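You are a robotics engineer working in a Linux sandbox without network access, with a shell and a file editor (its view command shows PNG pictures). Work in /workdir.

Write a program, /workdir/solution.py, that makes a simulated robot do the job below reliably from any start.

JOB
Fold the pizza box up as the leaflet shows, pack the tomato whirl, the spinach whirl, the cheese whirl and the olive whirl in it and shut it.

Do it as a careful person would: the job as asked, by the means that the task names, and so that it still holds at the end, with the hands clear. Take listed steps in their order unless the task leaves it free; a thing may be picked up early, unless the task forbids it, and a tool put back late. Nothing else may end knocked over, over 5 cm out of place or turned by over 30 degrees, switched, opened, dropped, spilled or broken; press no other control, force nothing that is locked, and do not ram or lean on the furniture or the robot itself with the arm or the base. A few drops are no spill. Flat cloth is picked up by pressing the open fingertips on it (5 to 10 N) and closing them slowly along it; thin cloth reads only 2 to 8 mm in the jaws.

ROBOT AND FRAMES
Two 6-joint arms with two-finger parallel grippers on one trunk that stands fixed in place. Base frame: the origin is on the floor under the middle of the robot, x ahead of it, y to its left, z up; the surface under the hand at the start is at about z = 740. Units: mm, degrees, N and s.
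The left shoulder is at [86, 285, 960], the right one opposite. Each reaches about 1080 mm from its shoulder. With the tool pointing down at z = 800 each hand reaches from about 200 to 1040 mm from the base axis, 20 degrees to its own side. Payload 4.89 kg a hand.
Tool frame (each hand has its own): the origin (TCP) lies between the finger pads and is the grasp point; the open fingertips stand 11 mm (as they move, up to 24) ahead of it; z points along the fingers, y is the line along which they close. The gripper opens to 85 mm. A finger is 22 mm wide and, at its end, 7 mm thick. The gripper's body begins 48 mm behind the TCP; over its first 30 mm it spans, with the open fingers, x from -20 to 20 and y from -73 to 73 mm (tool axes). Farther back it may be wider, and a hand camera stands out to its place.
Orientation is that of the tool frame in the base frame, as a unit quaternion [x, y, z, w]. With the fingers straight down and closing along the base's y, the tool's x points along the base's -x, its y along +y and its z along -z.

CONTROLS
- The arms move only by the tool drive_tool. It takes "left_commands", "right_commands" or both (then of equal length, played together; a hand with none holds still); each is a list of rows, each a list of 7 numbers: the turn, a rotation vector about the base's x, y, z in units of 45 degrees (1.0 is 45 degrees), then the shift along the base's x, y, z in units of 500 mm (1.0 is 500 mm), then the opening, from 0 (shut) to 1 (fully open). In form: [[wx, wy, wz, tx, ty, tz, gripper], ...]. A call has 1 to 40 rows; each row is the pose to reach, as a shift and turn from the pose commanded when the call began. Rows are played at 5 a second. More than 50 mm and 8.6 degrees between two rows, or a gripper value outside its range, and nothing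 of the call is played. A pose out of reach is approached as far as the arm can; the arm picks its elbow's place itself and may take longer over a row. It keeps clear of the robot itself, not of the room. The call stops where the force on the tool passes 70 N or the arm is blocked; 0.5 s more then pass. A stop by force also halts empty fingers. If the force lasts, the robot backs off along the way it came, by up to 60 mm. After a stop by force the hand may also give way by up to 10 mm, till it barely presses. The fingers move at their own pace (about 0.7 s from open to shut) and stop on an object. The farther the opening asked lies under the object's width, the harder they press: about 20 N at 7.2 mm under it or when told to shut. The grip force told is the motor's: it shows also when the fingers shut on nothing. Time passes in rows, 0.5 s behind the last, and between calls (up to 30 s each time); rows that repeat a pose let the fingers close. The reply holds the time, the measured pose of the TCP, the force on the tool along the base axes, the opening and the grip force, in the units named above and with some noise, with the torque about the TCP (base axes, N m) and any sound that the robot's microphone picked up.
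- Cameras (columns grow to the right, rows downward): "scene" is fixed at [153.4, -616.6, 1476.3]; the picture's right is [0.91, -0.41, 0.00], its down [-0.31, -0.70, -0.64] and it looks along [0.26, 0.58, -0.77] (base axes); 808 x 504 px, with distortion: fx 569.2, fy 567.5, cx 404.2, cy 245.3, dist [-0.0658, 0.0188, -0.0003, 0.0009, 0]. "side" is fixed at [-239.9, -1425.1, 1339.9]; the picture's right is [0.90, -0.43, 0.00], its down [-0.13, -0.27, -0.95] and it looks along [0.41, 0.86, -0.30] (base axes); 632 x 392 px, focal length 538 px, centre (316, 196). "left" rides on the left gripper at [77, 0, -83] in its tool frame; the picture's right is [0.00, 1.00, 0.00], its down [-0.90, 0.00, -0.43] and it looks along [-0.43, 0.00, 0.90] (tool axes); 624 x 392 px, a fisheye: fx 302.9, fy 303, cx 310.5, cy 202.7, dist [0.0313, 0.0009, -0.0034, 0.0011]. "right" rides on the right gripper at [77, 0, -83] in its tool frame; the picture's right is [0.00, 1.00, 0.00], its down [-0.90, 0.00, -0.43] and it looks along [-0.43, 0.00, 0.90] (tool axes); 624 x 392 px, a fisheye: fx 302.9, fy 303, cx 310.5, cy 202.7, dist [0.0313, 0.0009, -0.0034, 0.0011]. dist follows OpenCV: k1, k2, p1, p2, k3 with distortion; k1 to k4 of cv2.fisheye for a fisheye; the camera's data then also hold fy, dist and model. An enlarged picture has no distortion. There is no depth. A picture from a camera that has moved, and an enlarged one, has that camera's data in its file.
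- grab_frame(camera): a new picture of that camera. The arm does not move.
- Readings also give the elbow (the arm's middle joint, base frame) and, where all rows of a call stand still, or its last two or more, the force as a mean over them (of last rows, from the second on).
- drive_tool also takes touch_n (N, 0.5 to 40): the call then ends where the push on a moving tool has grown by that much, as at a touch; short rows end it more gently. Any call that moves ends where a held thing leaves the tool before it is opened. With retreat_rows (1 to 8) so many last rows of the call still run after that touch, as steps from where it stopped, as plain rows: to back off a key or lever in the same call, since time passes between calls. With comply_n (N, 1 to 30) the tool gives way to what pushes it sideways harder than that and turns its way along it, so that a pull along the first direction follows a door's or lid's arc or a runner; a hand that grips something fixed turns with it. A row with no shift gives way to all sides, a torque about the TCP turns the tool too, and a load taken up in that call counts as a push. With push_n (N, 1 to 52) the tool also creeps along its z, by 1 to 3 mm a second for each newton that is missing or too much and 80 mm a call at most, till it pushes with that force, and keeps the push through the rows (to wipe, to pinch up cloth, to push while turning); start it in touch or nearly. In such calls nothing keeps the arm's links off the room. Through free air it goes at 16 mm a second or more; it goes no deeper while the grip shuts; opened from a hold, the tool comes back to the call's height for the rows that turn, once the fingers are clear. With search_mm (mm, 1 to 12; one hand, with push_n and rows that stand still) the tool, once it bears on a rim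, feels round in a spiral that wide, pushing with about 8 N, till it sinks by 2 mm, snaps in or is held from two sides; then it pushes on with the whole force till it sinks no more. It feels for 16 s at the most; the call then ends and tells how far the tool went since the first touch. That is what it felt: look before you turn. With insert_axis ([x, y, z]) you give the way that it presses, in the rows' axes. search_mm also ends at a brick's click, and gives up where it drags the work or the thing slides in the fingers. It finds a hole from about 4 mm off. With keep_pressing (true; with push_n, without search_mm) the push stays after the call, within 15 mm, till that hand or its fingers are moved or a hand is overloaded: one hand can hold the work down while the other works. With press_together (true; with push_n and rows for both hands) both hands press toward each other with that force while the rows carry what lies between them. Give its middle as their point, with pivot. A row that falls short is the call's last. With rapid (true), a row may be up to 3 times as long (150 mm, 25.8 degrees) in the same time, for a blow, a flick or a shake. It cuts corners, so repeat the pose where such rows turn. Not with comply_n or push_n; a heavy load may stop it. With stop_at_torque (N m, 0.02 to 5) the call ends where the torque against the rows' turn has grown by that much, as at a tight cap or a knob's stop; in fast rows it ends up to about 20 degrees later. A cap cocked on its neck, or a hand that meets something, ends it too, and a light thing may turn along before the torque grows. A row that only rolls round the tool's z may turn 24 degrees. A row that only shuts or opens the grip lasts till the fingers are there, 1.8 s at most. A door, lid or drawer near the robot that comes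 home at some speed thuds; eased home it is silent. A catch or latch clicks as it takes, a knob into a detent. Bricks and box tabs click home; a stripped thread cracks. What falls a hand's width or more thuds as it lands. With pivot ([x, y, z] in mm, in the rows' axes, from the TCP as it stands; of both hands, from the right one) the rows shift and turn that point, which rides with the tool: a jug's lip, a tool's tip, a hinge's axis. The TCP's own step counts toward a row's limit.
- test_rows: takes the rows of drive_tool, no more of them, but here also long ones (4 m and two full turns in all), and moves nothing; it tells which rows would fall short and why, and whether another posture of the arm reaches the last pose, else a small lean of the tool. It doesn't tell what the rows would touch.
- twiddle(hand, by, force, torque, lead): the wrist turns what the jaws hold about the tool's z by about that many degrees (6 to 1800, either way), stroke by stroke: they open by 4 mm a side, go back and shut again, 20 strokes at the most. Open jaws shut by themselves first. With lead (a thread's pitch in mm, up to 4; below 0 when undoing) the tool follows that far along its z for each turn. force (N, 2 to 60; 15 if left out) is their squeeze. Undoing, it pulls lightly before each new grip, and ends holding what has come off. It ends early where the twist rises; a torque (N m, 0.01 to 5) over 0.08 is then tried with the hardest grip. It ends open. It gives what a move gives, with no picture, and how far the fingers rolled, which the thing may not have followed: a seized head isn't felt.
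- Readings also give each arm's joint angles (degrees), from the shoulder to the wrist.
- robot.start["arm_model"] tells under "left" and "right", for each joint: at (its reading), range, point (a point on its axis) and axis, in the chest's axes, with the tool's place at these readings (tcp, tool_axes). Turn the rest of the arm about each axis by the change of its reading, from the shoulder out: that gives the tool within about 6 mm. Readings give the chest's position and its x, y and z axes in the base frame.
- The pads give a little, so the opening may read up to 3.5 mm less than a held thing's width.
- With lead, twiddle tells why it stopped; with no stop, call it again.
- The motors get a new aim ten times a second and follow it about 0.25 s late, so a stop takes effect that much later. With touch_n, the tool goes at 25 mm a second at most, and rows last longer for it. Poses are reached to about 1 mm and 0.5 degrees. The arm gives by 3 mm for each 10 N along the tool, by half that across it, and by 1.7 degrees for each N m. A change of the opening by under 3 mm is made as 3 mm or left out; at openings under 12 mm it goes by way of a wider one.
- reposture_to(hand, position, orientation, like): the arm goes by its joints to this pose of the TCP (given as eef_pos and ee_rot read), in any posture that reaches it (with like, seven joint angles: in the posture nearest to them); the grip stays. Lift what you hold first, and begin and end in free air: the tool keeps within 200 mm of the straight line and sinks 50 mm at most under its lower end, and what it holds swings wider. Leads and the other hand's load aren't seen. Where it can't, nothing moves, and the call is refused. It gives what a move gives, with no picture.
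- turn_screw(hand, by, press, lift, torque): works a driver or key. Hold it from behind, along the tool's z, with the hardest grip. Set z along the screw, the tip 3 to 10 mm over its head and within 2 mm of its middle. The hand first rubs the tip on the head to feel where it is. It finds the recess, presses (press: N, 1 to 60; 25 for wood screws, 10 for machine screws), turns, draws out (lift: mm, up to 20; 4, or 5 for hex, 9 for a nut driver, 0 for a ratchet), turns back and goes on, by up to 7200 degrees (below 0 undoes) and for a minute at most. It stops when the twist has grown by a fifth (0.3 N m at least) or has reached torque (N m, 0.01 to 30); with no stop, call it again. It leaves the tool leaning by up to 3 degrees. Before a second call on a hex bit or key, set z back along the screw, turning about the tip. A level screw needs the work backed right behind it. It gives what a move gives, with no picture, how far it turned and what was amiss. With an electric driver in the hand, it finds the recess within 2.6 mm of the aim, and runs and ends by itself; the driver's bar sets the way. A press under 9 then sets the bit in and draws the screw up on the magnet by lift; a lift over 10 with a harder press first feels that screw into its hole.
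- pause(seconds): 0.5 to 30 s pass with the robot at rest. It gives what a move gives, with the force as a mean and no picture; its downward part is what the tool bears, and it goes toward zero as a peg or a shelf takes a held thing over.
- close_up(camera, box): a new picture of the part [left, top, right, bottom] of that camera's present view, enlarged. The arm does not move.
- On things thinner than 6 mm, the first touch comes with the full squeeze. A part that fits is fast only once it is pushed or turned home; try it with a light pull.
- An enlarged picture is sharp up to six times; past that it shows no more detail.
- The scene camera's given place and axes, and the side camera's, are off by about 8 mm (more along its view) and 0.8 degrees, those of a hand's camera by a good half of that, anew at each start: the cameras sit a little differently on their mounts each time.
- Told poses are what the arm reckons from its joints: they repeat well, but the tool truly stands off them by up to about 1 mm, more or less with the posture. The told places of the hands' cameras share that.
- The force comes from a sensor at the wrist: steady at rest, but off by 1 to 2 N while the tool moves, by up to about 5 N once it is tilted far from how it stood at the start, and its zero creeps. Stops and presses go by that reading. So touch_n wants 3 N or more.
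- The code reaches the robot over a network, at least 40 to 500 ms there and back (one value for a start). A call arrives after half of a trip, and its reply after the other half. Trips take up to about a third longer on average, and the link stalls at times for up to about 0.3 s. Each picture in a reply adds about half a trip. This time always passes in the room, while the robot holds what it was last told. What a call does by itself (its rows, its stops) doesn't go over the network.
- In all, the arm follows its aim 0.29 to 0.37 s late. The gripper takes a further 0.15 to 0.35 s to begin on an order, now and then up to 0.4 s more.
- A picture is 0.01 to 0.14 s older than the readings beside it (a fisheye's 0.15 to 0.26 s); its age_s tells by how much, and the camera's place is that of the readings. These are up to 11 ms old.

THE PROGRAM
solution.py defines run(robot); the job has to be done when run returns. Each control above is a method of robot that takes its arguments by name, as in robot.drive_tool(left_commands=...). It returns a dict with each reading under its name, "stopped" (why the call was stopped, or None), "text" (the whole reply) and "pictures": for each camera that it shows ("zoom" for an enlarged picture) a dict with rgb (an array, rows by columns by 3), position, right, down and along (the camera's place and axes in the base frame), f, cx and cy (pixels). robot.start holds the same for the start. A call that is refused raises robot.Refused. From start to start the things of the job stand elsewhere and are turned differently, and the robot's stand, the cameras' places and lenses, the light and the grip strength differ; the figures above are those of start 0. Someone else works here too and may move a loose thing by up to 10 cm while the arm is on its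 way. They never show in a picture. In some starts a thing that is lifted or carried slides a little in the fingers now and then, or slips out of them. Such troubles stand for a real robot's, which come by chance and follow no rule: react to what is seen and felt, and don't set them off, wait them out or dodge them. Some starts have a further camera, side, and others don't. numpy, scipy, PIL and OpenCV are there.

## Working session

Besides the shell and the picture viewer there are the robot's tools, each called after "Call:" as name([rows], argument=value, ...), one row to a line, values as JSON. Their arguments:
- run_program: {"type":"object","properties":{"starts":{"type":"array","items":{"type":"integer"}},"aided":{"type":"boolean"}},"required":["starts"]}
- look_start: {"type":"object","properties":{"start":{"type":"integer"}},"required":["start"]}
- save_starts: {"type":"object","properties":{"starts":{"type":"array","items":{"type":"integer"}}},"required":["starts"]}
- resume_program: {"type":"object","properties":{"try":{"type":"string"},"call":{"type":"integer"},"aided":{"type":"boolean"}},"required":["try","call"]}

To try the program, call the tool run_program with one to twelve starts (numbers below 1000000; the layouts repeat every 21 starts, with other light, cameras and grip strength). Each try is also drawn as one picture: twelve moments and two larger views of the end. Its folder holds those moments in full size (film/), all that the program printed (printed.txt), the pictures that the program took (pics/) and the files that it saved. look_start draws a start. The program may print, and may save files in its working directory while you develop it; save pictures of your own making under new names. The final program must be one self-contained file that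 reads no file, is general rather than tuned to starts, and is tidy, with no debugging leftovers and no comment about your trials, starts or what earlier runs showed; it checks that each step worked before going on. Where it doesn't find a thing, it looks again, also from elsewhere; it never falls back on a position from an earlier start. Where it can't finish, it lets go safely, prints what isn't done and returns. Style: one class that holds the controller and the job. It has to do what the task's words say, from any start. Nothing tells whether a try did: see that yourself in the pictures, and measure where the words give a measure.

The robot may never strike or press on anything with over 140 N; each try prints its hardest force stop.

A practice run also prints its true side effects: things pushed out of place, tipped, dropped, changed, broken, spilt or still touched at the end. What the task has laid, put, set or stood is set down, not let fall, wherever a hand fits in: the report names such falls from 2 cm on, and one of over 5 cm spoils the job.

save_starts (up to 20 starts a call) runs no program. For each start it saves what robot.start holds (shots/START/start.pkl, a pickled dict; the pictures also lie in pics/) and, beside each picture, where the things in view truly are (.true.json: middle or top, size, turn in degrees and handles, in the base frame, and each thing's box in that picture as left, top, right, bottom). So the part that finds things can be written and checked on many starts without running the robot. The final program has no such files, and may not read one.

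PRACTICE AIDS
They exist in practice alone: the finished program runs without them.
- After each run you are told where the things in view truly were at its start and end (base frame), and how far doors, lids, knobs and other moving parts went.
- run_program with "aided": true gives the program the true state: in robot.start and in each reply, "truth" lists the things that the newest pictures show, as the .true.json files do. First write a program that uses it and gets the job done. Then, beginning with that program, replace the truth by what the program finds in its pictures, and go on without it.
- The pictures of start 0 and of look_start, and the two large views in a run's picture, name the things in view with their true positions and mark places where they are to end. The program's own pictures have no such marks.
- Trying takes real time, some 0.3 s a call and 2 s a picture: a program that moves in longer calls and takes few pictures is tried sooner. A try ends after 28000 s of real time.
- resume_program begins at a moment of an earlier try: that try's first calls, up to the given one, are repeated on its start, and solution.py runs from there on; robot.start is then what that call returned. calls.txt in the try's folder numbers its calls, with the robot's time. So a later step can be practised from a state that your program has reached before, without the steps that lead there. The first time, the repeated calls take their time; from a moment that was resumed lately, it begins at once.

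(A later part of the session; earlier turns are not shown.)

```bash
cd /workdir && cat src/c_plan.py src/d_vision.py src/d_wfind.py
```

```text
    # ---------------------------------------------------------------- reach and room

    @staticmethod
    def tracks(plan):
        """The TCP positions and axes of each hand in a plan, side by side, and its widest opening."""
        ways, done = {plan.holder: [plan.hold]} if plan.holder else {}, 1
        for move in plan.moves:
            count = max(len(move.left), len(move.right))
            for hand in HANDS:
                added = list(getattr(move, hand))
                if added or hand in ways:
                    earlier = ways.get(hand) or added[:1]
                    ways[hand] = padded(padded(earlier, done) + added, done + count)
            done += count
        return {hand: (np.array([way.point - way.axes @ way.at for way in track]), np.array([way.axes for way in track]),
                       max(way.grip for way in track)) for hand, track in ways.items()}

    @staticmethod
    def placed(tracks, places):
        """Tracks in the base frame, with the box at each of the places (x, y, yaw)."""
        frames = Rotation.from_euler('z', places[:, 2:], degrees=True).as_matrix()[:, None]
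        origins = np.column_stack([places[:, :2], np.full(len(places), TABLE)])[:, None]
        return {hand: (origins + (frames @ tcp[..., None])[..., 0], frames @ axes, opening)
                for hand, (tcp, axes, opening) in tracks.items()}

    @staticmethod
    def gap(centres, radii, other_centres, other_radii):
        """The least gap between two sets of balls, for each pose."""
        squares = (dot(centres, centres)[..., :, None] + dot(other_centres, other_centres)[..., None, :]
                   - 2 * centres @ np.swapaxes(other_centres, -1, -2))
        return (np.sqrt(np.abs(squares)) - radii[:, None] - other_radii).min((-1, -2))

    def wall_limit(self, heading, table_end=0):
        """The direction along the table to its left, where a wall may stand, and how far the left arm may go that way."""
        start, along = self.robot.start, turn(Z, heading) @ Y
        posture = self.posture('left', vec(*start['left_eef_pos']), Rotation.from_quat(start['left_ee_rot']).as_matrix())
        return along, max(table_end + 10, posture.housing @ along + 42, ARM_BASE['left'] @ along + 60)

    def stretch(self, tracks):
        """For each pose, a cost for coming near an arm's limits or the wall."""
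        along, limit = self.wall
        postures = [self.posture(hand, tcp, axes) for hand, (tcp, axes, _) in tracks.items()]
        return sum(shortfall(arm.slack, 30) + 3 * shortfall(limit - 42 - arm.housing @ along, 15) for arm in postures)

    def crowding(self, tracks, points=None):
        """For each pose, a cost for the arms coming near each other or the points."""
        balls = [self.balls(hand, *track) for hand, track in tracks.items()]
        cost = 3 * shortfall(self.gap(*balls[0], *balls[1]), 20) if len(balls) == 2 else 0
        return cost if points is None else cost + sum(3 * shortfall(self.gap(*arm, points, 0), 20) for arm in balls)

    def ratings(self, step, angles, places, stride=1, thorough=True):
        """Every way of choosing for a step, with its cost at each place of the box: for reach, room and preference."""
        for picks in product(*map(enumerate, step.choices.values())):
            ranks, values = zip(*picks)
            choices = dict(zip(step.choices, values))
            tracks = self.placed({hand: (tcp[::stride], axes[::stride], grip) for hand, (tcp, axes, grip)
                                  in self.tracks(step.planner(angles, **choices)).items()}, places)
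            crowding = self.crowding(tracks).max(1) if thorough and len(tracks) == 2 else 0
            yield choices, 2 * sum(ranks) + self.stretch(tracks).max(1) + crowding

    def choose(self, step, places=None, failed=()):
        """The choices with which a step has the most reach and room, less gladly those that have failed."""
        ratings = self.ratings(step, self.state, np.array([self.place()]) if places is None else places)
        return min(ratings, key=lambda rating: rating[1].max() + 8 * failed.count(rating[0]))[0]

    def travel(self, **goals):
        """Takes hands to their goals in the base frame, together or in turn, at the height that leaves the most room."""
        def over(way, height):
            return raised(way, max(0, TABLE + height - way.point[2]))

        def cost(route):
            poses, total = {hand: [(*self.aimed[hand], self.stands[hand].grip)] for hand in HANDS}, 0
            for move in route:
                rows = self.rows(move)
                count = max(map(len, rows.values()))
                poses = {hand: rows.get(hand) or poses[hand][-1:] * count for hand in HANDS}
                tracks = {hand: [np.array(part) for part in zip(*poses[hand])] for hand in HANDS}
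                tracks = {hand: (tcp, axes, grips.max()) for hand, (tcp, axes, grips) in tracks.items()}
                total += count + self.crowding(tracks).sum()
                moving = {hand: tracks[hand] for hand in rows}
                total += self.stretch(moving).sum() + sum(self.crowding({hand: moving[hand]}, box).sum() for hand in moving)
            return total

        box = self.rim_points(self.state)[1, ::2]
        orders = [[goals]] + ([[[hand], [OTHER[hand]]] for hand in HANDS] if len(goals) == 2 else [])
        routes = [[Move(**{hand: [over(self.stands[hand], height), over(goals[hand], height), goals[hand]] for hand in group})
                   for group in order] for height in (90, 150, 220, 290) for order in orders]
        for move in min(routes, key=cost):
            self.go(move)
        self.aimed.update({hand: self.pose(hand) for hand in goals if hand in self.adrift})
        self.adrift -= set(goals)

    def lookout(self, hand, target, height, swivel=0):
        """A pose from which a hand's camera sees a place on the table, leaning back and keeping off the wall as need be."""
        home = unit((ARM_BASE[hand] - target) * (X + Y))

        def rated(shift, lean):
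            axes = turn(np.cross(Z, home), lean) @ tool(np.degrees(np.arctan2(home[1], home[0])) + swivel)
            tip = target - shift * self.wall[0] - height / cos(lean) * axes[:, 2] + 20 * axes[:, 0]
            return self.stretch({hand: (tip - axes @ TIP, axes, 0)}) + (shift + lean) / 10, Way(tip, axes)

        return min((rated(*pick) for pick in product(range(0, 301, 25), (0, 10, 20, 30))), key=lambda rating: rating[0])[1]

    def box_lookout(self, hand, hold=None, above=90, swivel=0):
        """The lookout over a hand's own end of the box, clear of the other hand's hold."""
        axes, origin = self.box_frame()
        rim = (self.rim_points(self.state)[1] - origin) @ axes
        along = max(70 if hand == 'left' else 170, END[hand] * hold.point[1] + 140 if hold else 0)
        top = max(50, rim[END[hand] * rim[:, 1] > along - 150, 2].max())
        way = self.lookout(hand, origin + END[hand] * along * axes[:, 1], top + above, swivel)
        return way._replace(grip=SOFT_GRIP) if self.holds_whirl(hand) else way

    # ---------------------------------------------------------------- the box in the pictures

    @staticmethod
    def sample_rims(spacing=5.):
        """Points round every panel of the flat blank, and the panel that each belongs to."""
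        points, owners = [], []
        for index, panel in enumerate(PANELS.values()):
            corners = np.array([(x, y, 0.) for x, y in panel.outline])
            for a, b in zip(corners, np.roll(corners, -1, 0)):
                count = int(np.ceil(np.linalg.norm(b - a) / spacing))
                points += list(np.linspace(a, b, count, endpoint=False))
                owners += [index] * count
        return np.array(points), np.array(owners)

    def rim_points(self, state):
        """The rim points on the card's two faces, in the base frame. While the lid is held flat, the rest tips up."""
        angles = {**state, 'floor': state['back wall'] if self.hold and self.hold.point[1] < -LID else 0}
        axes, shifts = (np.array(part)[self.rim_panel] for part in zip(*(panel_frame(name, angles) for name in PANELS)))
        outer = np.einsum('nij,nj->ni', axes, self.rim) + shifts
        box_axes, origin = self.box_frame([state[name] for name in PLACE])
        return origin + np.stack([outer, outer + CARD * axes[..., 2]]) @ box_axes.T

    @staticmethod
    def camera_pose(camera, data, state):
        """A camera's place and axes, corrected for how it sits on its mount."""
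        mount = np.array([state[camera, i] for i in range(6)])
        axes = np.array([data['right'], data['down'], data['along']], float).T
        return data['position'] + axes @ mount[:3], axes @ turn(mount[3:])

    def project(self, view, points, state=None):
        data = view.data
        position, axes = self.camera_pose(view.camera, data, state or self.state)
        x, y, z = np.moveaxis((points - position) @ axes, -1, 0)
        k = data.get('dist', np.zeros(5))
        if data.get('model') == 'fisheye':
            radius = np.hypot(x, y) + 1e-9
            angle = np.minimum(np.arctan2(radius, z), 1.7)
            scale = angle * np.polyval([*k[3::-1], 1], angle ** 2) / radius
            a, b = x * scale, y * scale
        else:
            a, b = np.clip([x, y] / np.maximum(z, 1), -1.5, 1.5)
            square = a * a + b * b
            scale = np.polyval([k[4], k[1], k[0], 1], square)
            a, b = (a * scale + 2 * k[2] * a * b + k[3] * (square + 2 * a * a),
                    b * scale + 2 * k[3] * a * b + k[2] * (square + 2 * b * b))
        return np.stack([data['f'] * a + data['cx'], data.get('fy', data['f']) * b + data['cy']], -1)

    @staticmethod
    def sample(image, pixels, outside=0.):
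        return map_coordinates(image, [pixels[..., 1], pixels[..., 0]], order=1, cval=outside)

    @staticmethod
    def colour_cast(colours):
        """The colour in which a camera shows the grey table, which fills most of its first picture."""
        tint = np.log(colours[:, 0] / colours[:, 2])
        grey = colours[np.abs(tint - np.percentile(tint, 40)) < .04]
        return np.median(grey / grey[:, 1:2], 0)

    def make_view(self, camera, data):
        """Marks how much like card each pixel's colour is, and which pixels the arms leave free."""
        rgb = cv2.GaussianBlur(data['rgb'].astype(np.float32), (0, 0), .6) + 4
        dark = rgb.max(2) < .3 * np.percentile(rgb.max(2), 90)
        rgb /= self.white.setdefault(camera, self.colour_cast(rgb[~dark]))
        tint = np.log(rgb[..., 0] / rgb[..., 2])
        card = np.clip(tint / CARD_TINT, 0, 1)
        seen = (~dark | (cv2.blur(card, (5, 5)) > .6)).astype(np.uint8)
        view = View(camera, data, rgb, tint, card, seen)
        position, axes = self.camera_pose(camera, data, self.state)
        ring = np.linspace(0, 360, 16, endpoint=False)[:, None]
        for hand in HANDS:
            tcp, tool_axes = self.pose(hand)
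            whirl = [(tcp + 12 * tool_axes[:, 2], 33)] if self.holds_whirl(hand) else []
            for centre, radius in (*zip(*self.balls(hand, tcp, tool_axes, self.reading[hand + '_opening'])), *whirl):
                ray = centre - position
                if ray @ axes[:, 2] > radius:
                    right = unit(np.cross(axes[:, 1], ray))
                    circle = centre + (radius + 2) * (cos(ring) * right + sin(ring) * np.cross(unit(ray), right))
                    cv2.fillPoly(seen, [self.project(view, circle).astype(np.int32)], 0)
        return view._replace(seen=seen.astype(np.float32))

    def look(self, cameras=HANDS):
        self.views = [self.make_view(camera, self.call('grab_frame', camera=camera)['pictures'][camera]) for camera in cameras]
        return self.views

    def cover(self, view, pixels):
        """The pixels that the box covers, given where its rim points lie in the picture."""
        mask = np.zeros(view.card.shape, np.uint8)
        for face in np.round(pixels * 8).astype(np.int32):
            for outline in np.split(face, np.flatnonzero(np.diff(self.rim_panel)) + 1):
                cv2.fillPoly(mask, [outline], 1, shift=3)
        return mask

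    def search(self, views, **choices):
        """Takes into the state that combination of the choices with which the box best covers the card in the pictures."""
        votes = [(2 * view.card - 1) * view.seen * ((view.data['position'][2] - TABLE) / view.data['f']) ** 2 for view in views]

        def merit(state):
            points = self.rim_points(state)[1:]
            covered = sum(cv2.sumElems(cv2.copyTo(vote, self.cover(view, self.project(view, points, state))))[0]
                          for view, vote in zip(views, votes))
            return covered - 4 * sum(abs(state[name] - self.state[name]) for name in choices)

        self.state = max(({**self.state, **dict(zip(choices, values))} for values in product(*choices.values())), key=merit)

    def find_edges(self, view, points, reach):
        """Pairs the rim points on the box's silhouette with the card's edges, looked for up to reach pixels away."""
        pixels = self.project(view, points)
        mask = self.cover(view, pixels).astype(np.float32)
        ahead, behind = np.roll(pixels[0], -1, 0) - pixels[0], pixels[0] - np.roll(pixels[0], 1, 0)
        straight = np.flatnonzero((dot(unit(ahead), unit(behind)) > .95) & (length(ahead) > 1)
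                                  & (length(points[0] - view.data['position']) > 118))
        normal = unit(ahead + behind)[straight] @ [[0, 1], [-1, 0]]
        index, normal = np.tile(straight, 2), np.vstack([normal, -normal])
        face = (dot(pixels[1, index] - pixels[0, index], normal) > 0).astype(int)
        line = lambda offsets: pixels[face, index][:, None] + np.asarray(offsets)[:, None] * normal[:, None]
        free = ((self.sample(mask, line([2, 4, 6])).max(1) < .3)
                & (self.sample(view.seen, line([-5, -2, 2, 5])).min(1) > .9))
        index, normal, face = index[free], normal[free], face[free]
        offsets = np.arange(-reach - 4, reach + 5)
        card, seen = self.sample(view.card, line(offsets)), self.sample(view.seen, line(offsets))
        windows = np.lib.stride_tricks.sliding_window_view(card, 9, 1)
        steps = windows[..., :4].mean(2) - windows[..., 5:].mean(2)
        steps *= np.lib.stride_tricks.sliding_window_view(seen, 9, 1).min(2) > .9
        best = np.argmax(steps - .15 * np.abs(offsets[4:-4]) / reach, 1)
        rows = np.arange(len(best))
        inside, outside = windows[rows, best, :2].mean(1), windows[rows, best, 7:].mean(1)
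        share = (windows[rows, best, 2:7] - outside[:, None]) / np.maximum(inside - outside, .3)[:, None]
        miss = offsets[4:-4][best] + share.sum(1) - 2.5
        return face, index, normal, dot(pixels[face, index], normal) + miss, steps[rows, best] > .55

    def fit(self, views, leeway):
        """Fits the named parts of the state, each within about its leeway, to the card's edges; returns the share found."""
        leeway = {'blur': .5, **leeway}
        names, spread = list(leeway), np.array(list(leeway.values()))
        before = np.array([self.state[name] for name in names])
        for reach in (14, 10, 7, 5, 4, 3, 3):
            points = self.rim_points(self.state)
            edges = [self.find_edges(view, points, reach) for view in views]

            def misses(state):
                moved = self.rim_points(state)
                return np.concatenate([dot(self.project(view, moved[face, index], state), normal) + state['blur'] - target
                                       for view, (face, index, normal, target, _) in zip(views, edges)])

            miss, found = misses(self.state), np.concatenate([edge[4] for edge in edges])
            slopes = np.array([misses({**self.state, name: self.state[name] + .01}) - miss for name in names]).T / .01
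            offset = np.array([self.state[name] for name in names]) - before
            change = np.zeros(len(names))
            for _ in range(4):
                weight = found / (1 + ((miss + slopes @ change) / (reach / 4)) ** 2) / 4
                variance = np.linalg.inv(slopes.T * weight @ slopes + np.diag(spread ** -2.))
                change = -variance @ (slopes.T @ (weight * miss) + offset / spread ** 2)
            self.state.update({name: self.state[name] + step for name, step in zip(names, change)})
        return (found & (np.abs(miss) < 2.5)).sum() / (len(miss) + 10)

    def find_box(self, views, spans, step):
        """Looks for the box within the spans (x, y, yaw) round its last place, from coarse to fine."""
        spans, step = vec(*spans), vec(step, step, step / 3)
        while step[0] > 4:
            counts = np.ceil(spans / step)
            self.search(views, **{name: self.state[name] + np.arange(-count, count + 1) * size
                                  for name, count, size in zip(PLACE, counts, step)})
            spans, step = step, step / 2

    def find_table_edge(self, views, origin, headings):
        """An edge of the table near a point on it, as a heading and a distance from the base: a long, sharp drop in light."""
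        depths, sideways = np.arange(-480, -30, 3.), np.arange(-400, 401, 16.)
        best, edge = 0, None
        for heading in headings:
            inward, along, _ = turn(Z, heading).T
            votes = 0
            for view in views:
                pixels = self.project(view, origin + depths[:, None, None] * inward + sideways[:, None] * along)
                light = self.sample(view.rgb[..., 2], pixels, 1.)
                bare = self.sample(view.seen * (view.card < .5), pixels) > .9
                drop = 1 - light[:-3] / light[3:]
                drop -= np.maximum(np.abs(np.roll(drop, -4, 0)), 0)
                votes = np.maximum(votes, np.clip(drop * 5, 0, 1) * bare[3:] * bare[:-3])
            votes = np.convolve(votes.sum(1), np.ones(3) / 3, 'same')
            if votes.max() > best:
                best, edge = votes.max(), (heading, origin @ inward + depths[votes.argmax()] + 4.5)
        return edge if best > 9 else None

    def find_whirls(self, view):
        """The whirls in a picture, by name: round, more orange than what lies about them, and of their filling's hue."""
        pitch, steps = 1.5, np.arange(-220, 221)
        camera = self.camera_pose(view.camera, view.data, self.state)[0]
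        points = camera * (X + Y) + TABLE * Z + pitch * (steps[:, None, None] * X + steps[:, None] * Y)
        slant = length((points - camera)[..., :2]) / (camera[2] - TABLE)
        height = np.where(self.inside(points, 85), IN_BOX, ON_BOARD)[..., None]
        low, middle, top = (self.project(view, points + (height + rise) * Z) for rise in (-7, 0, 7))
        radius = pitch * np.hypot(*np.mgrid[-26:27, -26:27])

        def mean(image, inner, outer):
            ring = (inner <= radius) & (radius <= outer)
            return cv2.filter2D(image.astype(np.float32), -1, ring / ring.sum())

        dough = np.log(view.rgb[..., 0]) + 2 * np.clip(view.tint, 0, .7)
        dough = np.min([cv2.morphologyEx(self.sample(dough, pixels), cv2.MORPH_CLOSE, np.ones((3, 3)))
                        for pixels in (low, top)], 0)
        in_sight = ((mean(self.sample(view.seen, middle), 0, 24) > .8) & (mean(self.sample(view.seen, top), 0, 16) > .95)
                    & (mean(dough > 0, 0, 33) > .98) & (slant < np.where(self.inside(points), .9, 1.4)))
        orange = mean(self.sample(view.tint, middle) > .52, 0, 24) > .75
        contrast = (mean(dough, 21, 25) - mean(dough, 29, 33)) * orange * in_sight
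        colours = np.stack([self.sample(view.rgb[..., i], top, 4.) for i in range(3)], -1)
        logs = np.log(colours)
        richness = logs[..., 0] - logs[..., 2] + length(logs - cv2.GaussianBlur(logs, (0, 0), 3))
        centres, misfits = [], np.zeros((0, len(HUES)))
        while contrast.max() > .2:
            centre = points[np.unravel_index(contrast.argmax(), contrast.shape)]
            distance = length(points - centre)
            hue = -np.diff(np.log(colours[distance < 16].mean(0)))
            if np.median(richness[distance < 16]) > .77 and (contrast.max() > .55 or self.inside(centre)):
                centres.append(centre)
                misfits = np.vstack([misfits, [length(hue - known) for known in HUES.values()]])
            contrast[distance < 48] = 0
        return {list(HUES)[kind]: centres[index] for index, kind in zip(*linear_sum_assignment(misfits))
                if misfits[index, kind] < min(.15, misfits[index].min() + .03)}

    def in_box_frame(self, points):
        axes, origin = self.box_frame()
        return (points - origin) @ axes

    def inside(self, points, within=62):
        return np.abs(self.in_box_frame(points))[..., :2].max(-1) < within
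```

```bash
cd /workdir && cat src/e_steps.py
```

```text
    # ---------------------------------------------------------------- the plans for the folds

    @staticmethod
    def hold_at(hand, x, y, swing):
        """The pose in which a hand holds the blank down, leaning to its own end and swung toward the robot."""
        return Way(vec(x, y, 2.2), turn(Z, END[hand] * swing) @ tool(90 * END[hand], 0, 20 * END[hand]), HEEL,
                   force=HOLDING_FORCE, step=8)

    @staticmethod
    def take_edge(hand, push, squeeze):
        """Moves that feel how high the card lies and then, just clear of the table, feel for its edge."""
        beside, on_card = raised(push(out=8), .8, 8), raised(push(out=-62), CARD + TIP_SINK, 3)._replace(force=5 * Z)
        feel = [Move(**{hand: [raised(on_card, 100), raised(on_card, 8), on_card]}, feels=True)] if beside.point[2] < 2 else []
        over = [raised(on_card, 10)] if feel else [raised(beside, 100)]
        return feel + [Move(**{hand: [*over, raised(beside, 12), beside, raised(push(out=2), .6, 4), push(step=2),
                                      push(squeeze=squeeze, step=2.5)]}, feels=True, leeway=.6 * squeeze)]

    def plan_fold(self, name, edges, top, pause, angles, hand, lean, swing):
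        """Lifts a panel by friction on its edge, then bends it over far enough to stay up once it has sprung back."""
        panel, holder, (edge, held_at) = PANELS[name], OTHER[hand], edges[hand]
        axes = tool(180, -lean) if panel.outward[1] else tool(90 * END[hand], 0, lean * END[hand])
        at = leading(axes, -panel.outward - Z)
        bending = CREASE_TORQUE / (edge @ panel.outward - panel.crease)
        start, rest = angles[name] - 4 if angles[name] > 9 else 0, .6 * top - (2 if pause > 4 else 10)

        def push(angle=start, out=0, squeeze=0, bend=0, step=40):
            point, turned = on_panel(name, edge + out * panel.outward - TIP_SINK * Z, {name: angle})
            return Way(point, axes, at, force=turned @ (squeeze * panel.outward - bend * bending * Z), step=step)

        lift = [push(angle, 0, 18 - angle / 25, min(1, (angle - start) / 22)) for angle in np.arange(start + 5, 81, 5)]
        over = [push(angle, -6.5, bend=.75) for angle in np.arange(top, 85, -7)[::-1]]
        back = [push(angle, -6.5) for angle in (*np.linspace(top, rest + 8, 5), rest + 4, rest, rest - 4)]
        away = push(rest - 20, 5)
        return Plan(holder, self.hold_at(holder, 0, held_at, swing), [
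            *self.take_edge(hand, push, 18), Move(**{hand: lift + over}, pause=pause),
            Move(**{hand: [*back, away, raised(away, 80)]})])

    def plan_ear(self, flank, hand, top, angles, lean, swing):
        """Sweeps an ear round its upright crease into the box."""
        name, holder = f"{flank} {'front' if hand == 'left' else 'back'} ear", OTHER[hand]
        axes = tool(90 * END[hand], -lean)

        def push(angle):
            height = np.interp(angle, (60, 100), (18, 2))
            point, turned = on_panel(name, vec(FLANKS[flank] * (SIDE + height), END[hand] * (EAR + 38), 0),
                                     {**angles, name: angle})
            inward = turned @ Z
            return Way(point - inward * ((FINGER_CORNERS - TIP) @ axes.T @ inward).max(), axes)

        return Plan(holder, self.hold_at(holder, 0, 62 * END[holder], swing), [
            Move(**{hand: [raised(push(-25), 80), *map(push, [-25, -12, *np.linspace(0, top, 11)])]}, pause=5),
            Move(**{hand: [*map(push, np.linspace(top, 62, 6)), raised(push(62), 90)]})])

    def plan_wall(self, name, hand, width, radius, top, dwell, squeeze, held_at, angles, flank, lean, swing):
        """Raises the front or the back wall by friction on a side edge of what hangs on it, and eases it back."""
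        holder, end, outward = OTHER[hand], END[hand], FLANKS[flank] * X
        axes = tool(180, 0, end * lean)
        at = leading(axes, -outward - Z)
        start = angles[name] - 3 if angles[name] > 8 else 0

        def push(angle=start, out=0, squeeze=0, bend=0, step=40):
            point, turned = on_panel(name, (width + out) * outward + (FRONT + radius) * end * Y - TIP_SINK * Z, {name: angle})
            return Way(point, axes, at, force=turned @ (squeeze * outward - bend * CREASE_TORQUE / radius * Z), step=step)

        yielding = radius ** 2 / 48000 * np.sqrt(top - start)
        up = [push(angle, -yielding * np.sqrt((angle - start) / (top - start)), squeeze, min(1, (angle - start) / 25))
              for angle in np.arange(top, start, -4)[::-1]]
        up += [push(top, -yielding - .35 * row, squeeze, 1) for row in range(dwell)]
        down = [push(top * (1 - .4 * t), -yielding - .35 * dwell, squeeze, .87 * (1 - t)) for t in np.arange(1, 7) / 6]
        away = push(.6 * top, 10)
        return Plan(holder, self.hold_at(holder, 0, held_at, swing), [
            *self.take_edge(hand, push, squeeze), Move(**{hand: up}, leeway=12),
            Move(**{hand: [*down, away, raised(away, 80)]})])

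    def plan_lid_back(self, angles, flank, lean, swing):
        """Stands the back wall and the lid up with a finger that slants in under a wing."""
        outward = FLANKS[flank] * X
        axes = tool(180, 30 * FLANKS[flank], -lean)

        start = max(min(10.5, angles['back wall']), angles['back wall'] - 12)
        under = min(20, (175 * sin(start) - 13) / cos(30))

        def lift(angle, out=0, step=40):
            point, _ = on_panel('back wall', (116.7 + out) * outward - (BACK + 175) * Y, {'back wall': angle})
            return Way(point, axes, leading(axes, Y - outward) - under * Z, step=step)

        return Plan('left', self.hold_at('left', 0, -62, swing), [
            Move(right=[raised(lift(start, 22), 80), raised(lift(start, 22), 10), lift(start, 22, 8), lift(start, 0, 6),
                        *map(lift, np.linspace(start, 97, 20))], pause=1.5, leeway=12),
            Move(right=[*map(lift, np.linspace(97, 36, 12)), lift(36, 22), raised(lift(36, 22), 80)])])

    def plan_roll(self, angles, flank, swing):
        """Bends the inner wall over the ears, pinches it home, lifting so that its tabs clear the floor, and presses them in."""
        side = FLANKS[flank]
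        over, inside = tool(90, 11 * side), tool(-90, -13 * side, -22)
        sole = leading(over, -Y - Z) + 8 * X

        def bend(y, z, force=0 * Z, step=40):
            return Way(vec(43 * side, y, z), over, sole, force=force, step=step)

        def arc(angle):
            return 93 - 54.5 * sin(angle), 49 + 54.5 * cos(angle) + 1.5 * sin(angle)

        def back_up(y, z, force=0 * Z, tilt=35, step=40):
            return Way(vec(-43 * side, y, z), tool(90, 0, tilt), force=force, step=step)

        def inner(y, z, force=0 * Z, step=40):
            return Way(vec(-43 * side, y, z), inside, TOE, force=force, step=step)

        def tuck(push, lift, radius, *folds):
            angles = dict(zip(('front wall', 'wall top', 'inner wall'), folds))
            point, turned = on_panel('inner wall', (PANELS['inner wall'].crease + radius) * Y, angles)
            return inner(*point[1:], turned @ (lift * Y - push * Z), 6)

        def pinch(*stages, leeway):
            pushes = [tuck(*stage) for stage in stages]
            return Move([back_up(88 + 48 * cos(stage[3]), 50.5, (6 + stage[1] / 2) * Z - push.force[1] * (Y + .7 * Z))
                         for stage, push in zip(stages, pushes)], pushes, leeway=leeway)

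        def stand_up(angle, rise=0):
            point, turned = on_panel('front wall', vec(-43 * side, FRONT + 38 + rise, 0), {'front wall': angle})
            return Way(point, tool(90, 0, 35), TOE, force=-4 * (angle > angles['front wall']) * turned @ Z, step=8)

        bent = min(85, angles['wall top'] + angles['inner wall'])
        hold = self.hold_at('right', 0, -62, swing)
        take_over = [raised(hold, 68), inner(0, 105)]
        if bent < 25:
            y, z = arc(35)
            bending = [
                Move(left=[bend(182, 120), bend(182, 48), bend(y + 33, z - 2, step=15), bend(y + 4, z, 3 * (Y + Z), 8),
                           bend(y - 11, z, 3 * Y + 5 * Z, 6), *(bend(*arc(a), vec(0, -2, 4.5 / sin(a)), 6) for a in range(35, 86, 10))]),
                Move(right=[*take_over, inner(55, 80), inner(55, 61, 4 * Z, 6)], leeway=15),
                Move(left=[bend(40, 72), bend(100, 78), back_up(106, 72), back_up(99, 57), back_up(95, 52, 2 * Y + 3 * Z, step=4)])]
        else:
            beside = stand_up(30)._replace(point=vec(-43 * side, 160, 22), step=40)
            bending = [
                Move(left=[raised(beside, 100), beside, *map(stand_up, range(32, 89, 8)), stand_up(90, 18),
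                           back_up(90, 50.5, 4 * Y + 16 * Z, 28, 3)]),
                Move(right=[*take_over, inner(arc(bent)[0] + 10, 105), *(inner(*arc(a) + vec(10, 10), step=8) for a in (bent, 85)),
                            inner(55, 61, 4 * Z, 6)], leeway=15)]
        return Plan('right', hold, [
            *bending,
            pinch((6, 0, 33, 84, 76, 38), (7, 0, 36, 85, 76, 52), (8, 0, 39, 88, 76, 66), leeway=18),
            pinch((11, 4, 38, 89, 74, 81), (15, 7, 33, 90, 68, 99), (22, 10, 28, 90, 66, 114), leeway=25),
            pinch((0, 0, 26, 90, 68, 100), (0, 0, 37, 90, 68, 101), (12, 0, 37, 90, 68, 108), (20, 5, 34, 90, 66, 114),
                  (24, 9, 30, 90, 66, 114), leeway=25),
            Move(left=[back_up(88, 50.5, vec(0, 22, force), tilt, 2) for tilt, force in ((22, 28), (12, 36))],
                 right=[tuck(24, lift, 30, 90, top, 180 - top) for lift, top in ((5, 72), (0, 82))]),
            Move(left=[back_up(88, 50.5, 32 * Z, 12)], right=[tuck(0, 0, 30, 90, 90, 90), inner(50, 24, step=10), inner(20, 40)]),
            Move(left=[back_up(88, 51, 36 * Z, 0)]),
            Move(left=[back_up(88, 70, tilt=0), back_up(120, 150, tilt=0)], right=[inner(20, 60), inner(-60, 150)])])

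    def plan_lid_down(self, angles, lean, swing):
        """Lays the lid back on the table, where its wings and its flap can be creased."""
        def press(angle, force=0, step=20):
            point, _ = on_panel('lid', vec(0, -LID - 100, CARD), {'back wall': angle})
            return Way(point, tool(-90, -lean), leading(tool(-90, -lean), -Y - Z), force=force * Z, step=step)

        start = angles['back wall'] + angles['lid'] + 8
        return Plan('left', self.hold_at('left', 0, -62, swing), [
            Move(right=[raised(press(start), 70), *map(press, np.linspace(start, 6, 8)), press(0, 20, 6)], pause=6),
            Move(right=[press(5), press(10), press(15), press(25), raised(press(25), 80)])])

    def plan_lid_up(self, angles, flank, swing):
        """Takes the lid by a wing, stands the back wall up and sets the lid's crease a little."""
        side, name = FLANKS[flank], flank + ' wing'

        def pinch(back, lid, wing=75, grip=0, out=0):
            point, _ = on_panel(name, vec(side * (WING + 22 + out), -LID - 70, CARD / 2), {'back wall': back, 'lid': lid, name: wing})
            tilt = back + lid
            axes = turn(X, -tilt) @ turn(Y, side * (90 - wing)) @ turn(X, tilt) @ tool(-90, 0, np.interp(tilt, (0, 90), (-15, 35)))
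            return Way(point, axes, 14 * Z, grip, step=40 if out else 15)

        start, rest = (angles['back wall'], angles['lid']), (42, 12, 60)
        hold = Way(vec(-25 * side, 50, 2.2), turn(Z, swing) @ tool(90, -10 * side, 25), HEEL, force=HOLDING_FORCE, step=8)
        return Plan('left', hold, [
            Move(right=[*(pinch(*start, angles[name] + 12, 38, out) for out in (80, 30, 11)), pinch(*start, 68, 38)]),
            Move(right=[pinch(*start, 68, grip) for grip in (20, 0, 0, 0, 0)]),
            Move(right=[pinch(back, 0) for back in np.linspace(start[0], 90, 9)], pause=5),
            Move(right=[pinch(88, 10), pinch(75, 22), pinch(60, 28), pinch(*rest[:2]), pinch(*rest)]),
            Move(right=[*(pinch(*rest, grip) for grip in (20, 45, 45, 45)), pinch(*rest, 45, 45), pinch(*rest, 45, 80)])])

    def plan_whirl(self, name, angles, hand, azimuth, lean, turned):
        """Takes a whirl between the fingers, softly, and brings it over a free corner of the box."""
        source = self.in_box_frame(self.whirls[name]) + (23 + 11 * sin(lean)) * Z
        gaps = length(SPOTS[:, None] - self.other_whirls(name)).min(1)
        spot = SPOTS[np.argmax(np.minimum(gaps, 55))]

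        def pick(back, grip, step=40):
            axes = turn(Z, azimuth) @ tool(0, lean)
            return Way(source - back * axes[:, 2], axes, 10 * Z, grip, step=step)

        held = pick(0, SOFT_GRIP)
        put = Way(spot + 78 * Z, turn(Z, 180 - END[hand] * turned) @ tool(0, max(0, lean - 20)), 10 * Z, SOFT_GRIP, step=30)
        return Plan(None, None, [
            Move(**{hand: [pick(90, 72)]}), Move(**{hand: [pick(45, 72)]}), Move(**{hand: [pick(0, 72, 5)]}, touch=5),
            Move(**{hand: [held] * 6}), Move(**{hand: [raised(held, 12, 6), raised(held, 56, 30)]}), Move(**{hand: [put]})])

    def plan_drag(self, angles, across, left_swing, right_swing):
        """Both hands press on the blank, far apart, so that it slides with them."""
        presses = {'left': self.hold_at('left', -30, 110, left_swing), 'right': self.hold_at('right', across, -250, right_swing)}
        return Plan(None, None, [Move(**{
            hand: [raised(way, 45), raised(way, 12), way._replace(point=way.point + .6 * Z, force=15 * Z, step=4)]
            for hand, way in presses.items()})])

    def plan_tuck(self, angles, far, lean, splay):
        """Both hands squeeze the wings in and carry the lid forward till the wings are between the sides."""
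        def squeeze(back, lid, x, force=0, step=15):
            ways = {}
            for hand in HANDS:
                sign = 1 if hand == far else -1
                point, _ = on_panel('lid', vec(sign * x, -LID - 125, CARD / 2 + 17), {'back wall': back, 'lid': lid})
                ways[hand] = Way(point, tool(180, 15 if hand == far else -splay, lean * END[hand]), TIP + 11 * sign * X,
                                 force=sign * force * X, step=step)
            return ways

        def both(*poses, touch=None):
            return Move(**{hand: [pose[hand] for pose in poses] for hand in HANDS}, touch=touch)

        def above(pose):
            return {hand: raised(way, 70) for hand, way in pose.items()}

        start = vec(angles['back wall'], angles['lid'])
        return Plan(None, None, [
            both(above(squeeze(*start, 118)), squeeze(*start, 118, step=30)),
            both(squeeze(*start, 102, step=8), squeeze(*start, 75, 6, 4)),
            both(*(squeeze(*(start + (vec(88, 42) - start) * t), 75, 6, 8) for t in np.linspace(.125, 1, 8)), touch=18),
            both(*(squeeze(88, lid, 75, 6, 6) for lid in (50, 57, 64, 70)), touch=18),
            both(squeeze(88, 70, 95, step=5), above(squeeze(88, 70, 110)))])

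    def plan_shut(self, angles, lean):
        """One hand is a shoehorn on the front wall while the other presses the lid down."""
        def horn(y, z, force=0, step=40):
            return Way(vec(0, y, z), tool(90, -lean, 20), TOE, force=force * Z, step=step)

        def press(lid, force=0):
            point, _ = on_panel('lid', vec(0, -LID - 100, 0), {'back wall': 90, 'lid': lid})
            return Way(point + 11 * abs(sin(72 - lid)) * Z, tool(-90, 0, -18), force=force * Z, step=8)

        start = min(angles['lid'], 70) - 10
        return Plan(None, None, [
            Move(left=[horn(130, 170), horn(110, 75), horn(75, 62), horn(75, 55.7, 10, 3)],
                 right=[raised(press(start), 60), raised(press(start), 60), raised(press(start), 10)]),
            Move(right=[press(lid, 3) for lid in (*np.linspace(start, 75, 5), 79, 82)], touch=20),
            Move(left=[horn(75, 57, step=3), horn(95, 60, step=8), horn(130, 130)]),
            Move(right=[press(86, 5), press(90, 5), press(91, 12)], pause=6, touch=30),
            Move(right=[raised(press(90), 10, 8), raised(press(90), 100)])])

    def folding_steps(self):
        """The leaflet's steps up to the open box."""
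        leans, swings = (0, 15, 30), (0, 30, 60)
        steps = [Step(f'{flank} side', partial(self.plan_fold, f'{flank} side', {hand: (sign * 129.8 * X, -62 * END[hand]) for hand in HANDS}, 151, 6),
                      dict(hand=HANDS[::sign], lean=leans, swing=swings), {f'{flank} side': 86, f'{flank} front ear': -13, f'{flank} back ear': -13}, {f'{flank} side': (76, 100)})
                 for flank, sign in FLANKS.items()]
        steps += [Step(f'{flank} {end} ear', partial(self.plan_ear, flank, hand, top), dict(lean=(0, 10, 20), swing=swings),
                       {f'{flank} {end} ear': rest}, {f'{flank} {end} ear': (60, 120)})
                  for end, hand, top, rest in (('back', 'right', 152, 91), ('front', 'left', 138, 82)) for flank in FLANKS]
        steps += [Step('front wall', partial(self.plan_wall, 'front wall', 'left', 77, 85, 92, 0, 11, 36),
                       dict(flank=['near', 'far'], lean=leans, swing=swings), {'front wall': 50}, {'front wall': (35, 95)}),
                  Step('inner wall', self.plan_roll, dict(flank=FLANKS, swing=swings),
                       {'front wall': 90, 'wall top': 90, 'inner wall': 90, 'far side': 89, 'near side': 89}, {'front wall': (82, 98)}, 'click',
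                       {'front wall': 45, 'wall top': 55, 'inner wall': 30}),
                  Step('back wall raised', partial(self.plan_wall, 'back wall', 'right', 116.7, 175, 50, 10, 9, -62),
                       dict(flank=['near', 'far'], lean=leans, swing=swings), {'back wall': 15}, {'back wall': (8.5, 95)}),
                  Step('back wall up', self.plan_lid_back, dict(flank=['near', 'far'], lean=(0, 15), swing=swings),
                       {'back wall': 32}, {'back wall': (22, 95)}),
                  Step('lid laid back', self.plan_lid_down, dict(lean=leans, swing=swings), {'back wall': 6, 'far wing': 0, 'near wing': 0}, {'back wall': (-5, 18)})]
        steps += [Step(f'{flank} wing', partial(self.plan_fold, f'{flank} wing', {'right': (vec(sign * 116.7, -238, 0), -170), 'left': (vec(sign * 116.7, -205, 0), -272)}, 100, 1),
                       dict(hand=HANDS[::-1], lean=leans, swing=swings), {f'{flank} wing': 46}, {f'{flank} wing': (32, 70)})
                  for flank, sign in FLANKS.items()]
        steps += [Step('flap', partial(self.plan_fold, 'flap', {'right': (-337 * Y, -170)}, 153, 6), dict(hand=['right'], lean=leans, swing=swings),
                       {'flap': 88}, {'flap': (78, 105)}),
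                  Step('lid', self.plan_lid_up, dict(flank=['near', 'far'], swing=swings), {'back wall': 40, 'lid': 10},
                       {'back wall': (28, 90)})]
        return steps

    def closing_steps(self):
        return [Step('wings in', self.plan_tuck, dict(far=HANDS[::-1], lean=(12, 24, 36, 46), splay=(15, 0)),
                     {'back wall': 90, 'lid': 57, 'far wing': 87, 'near wing': 87}, {'back wall': (80, 100), 'lid': (45, 80)}),
                Step('lid shut', self.plan_shut, dict(lean=(0, 10, 20)), {'lid': 91}, {'lid': (86, 98)})]
```

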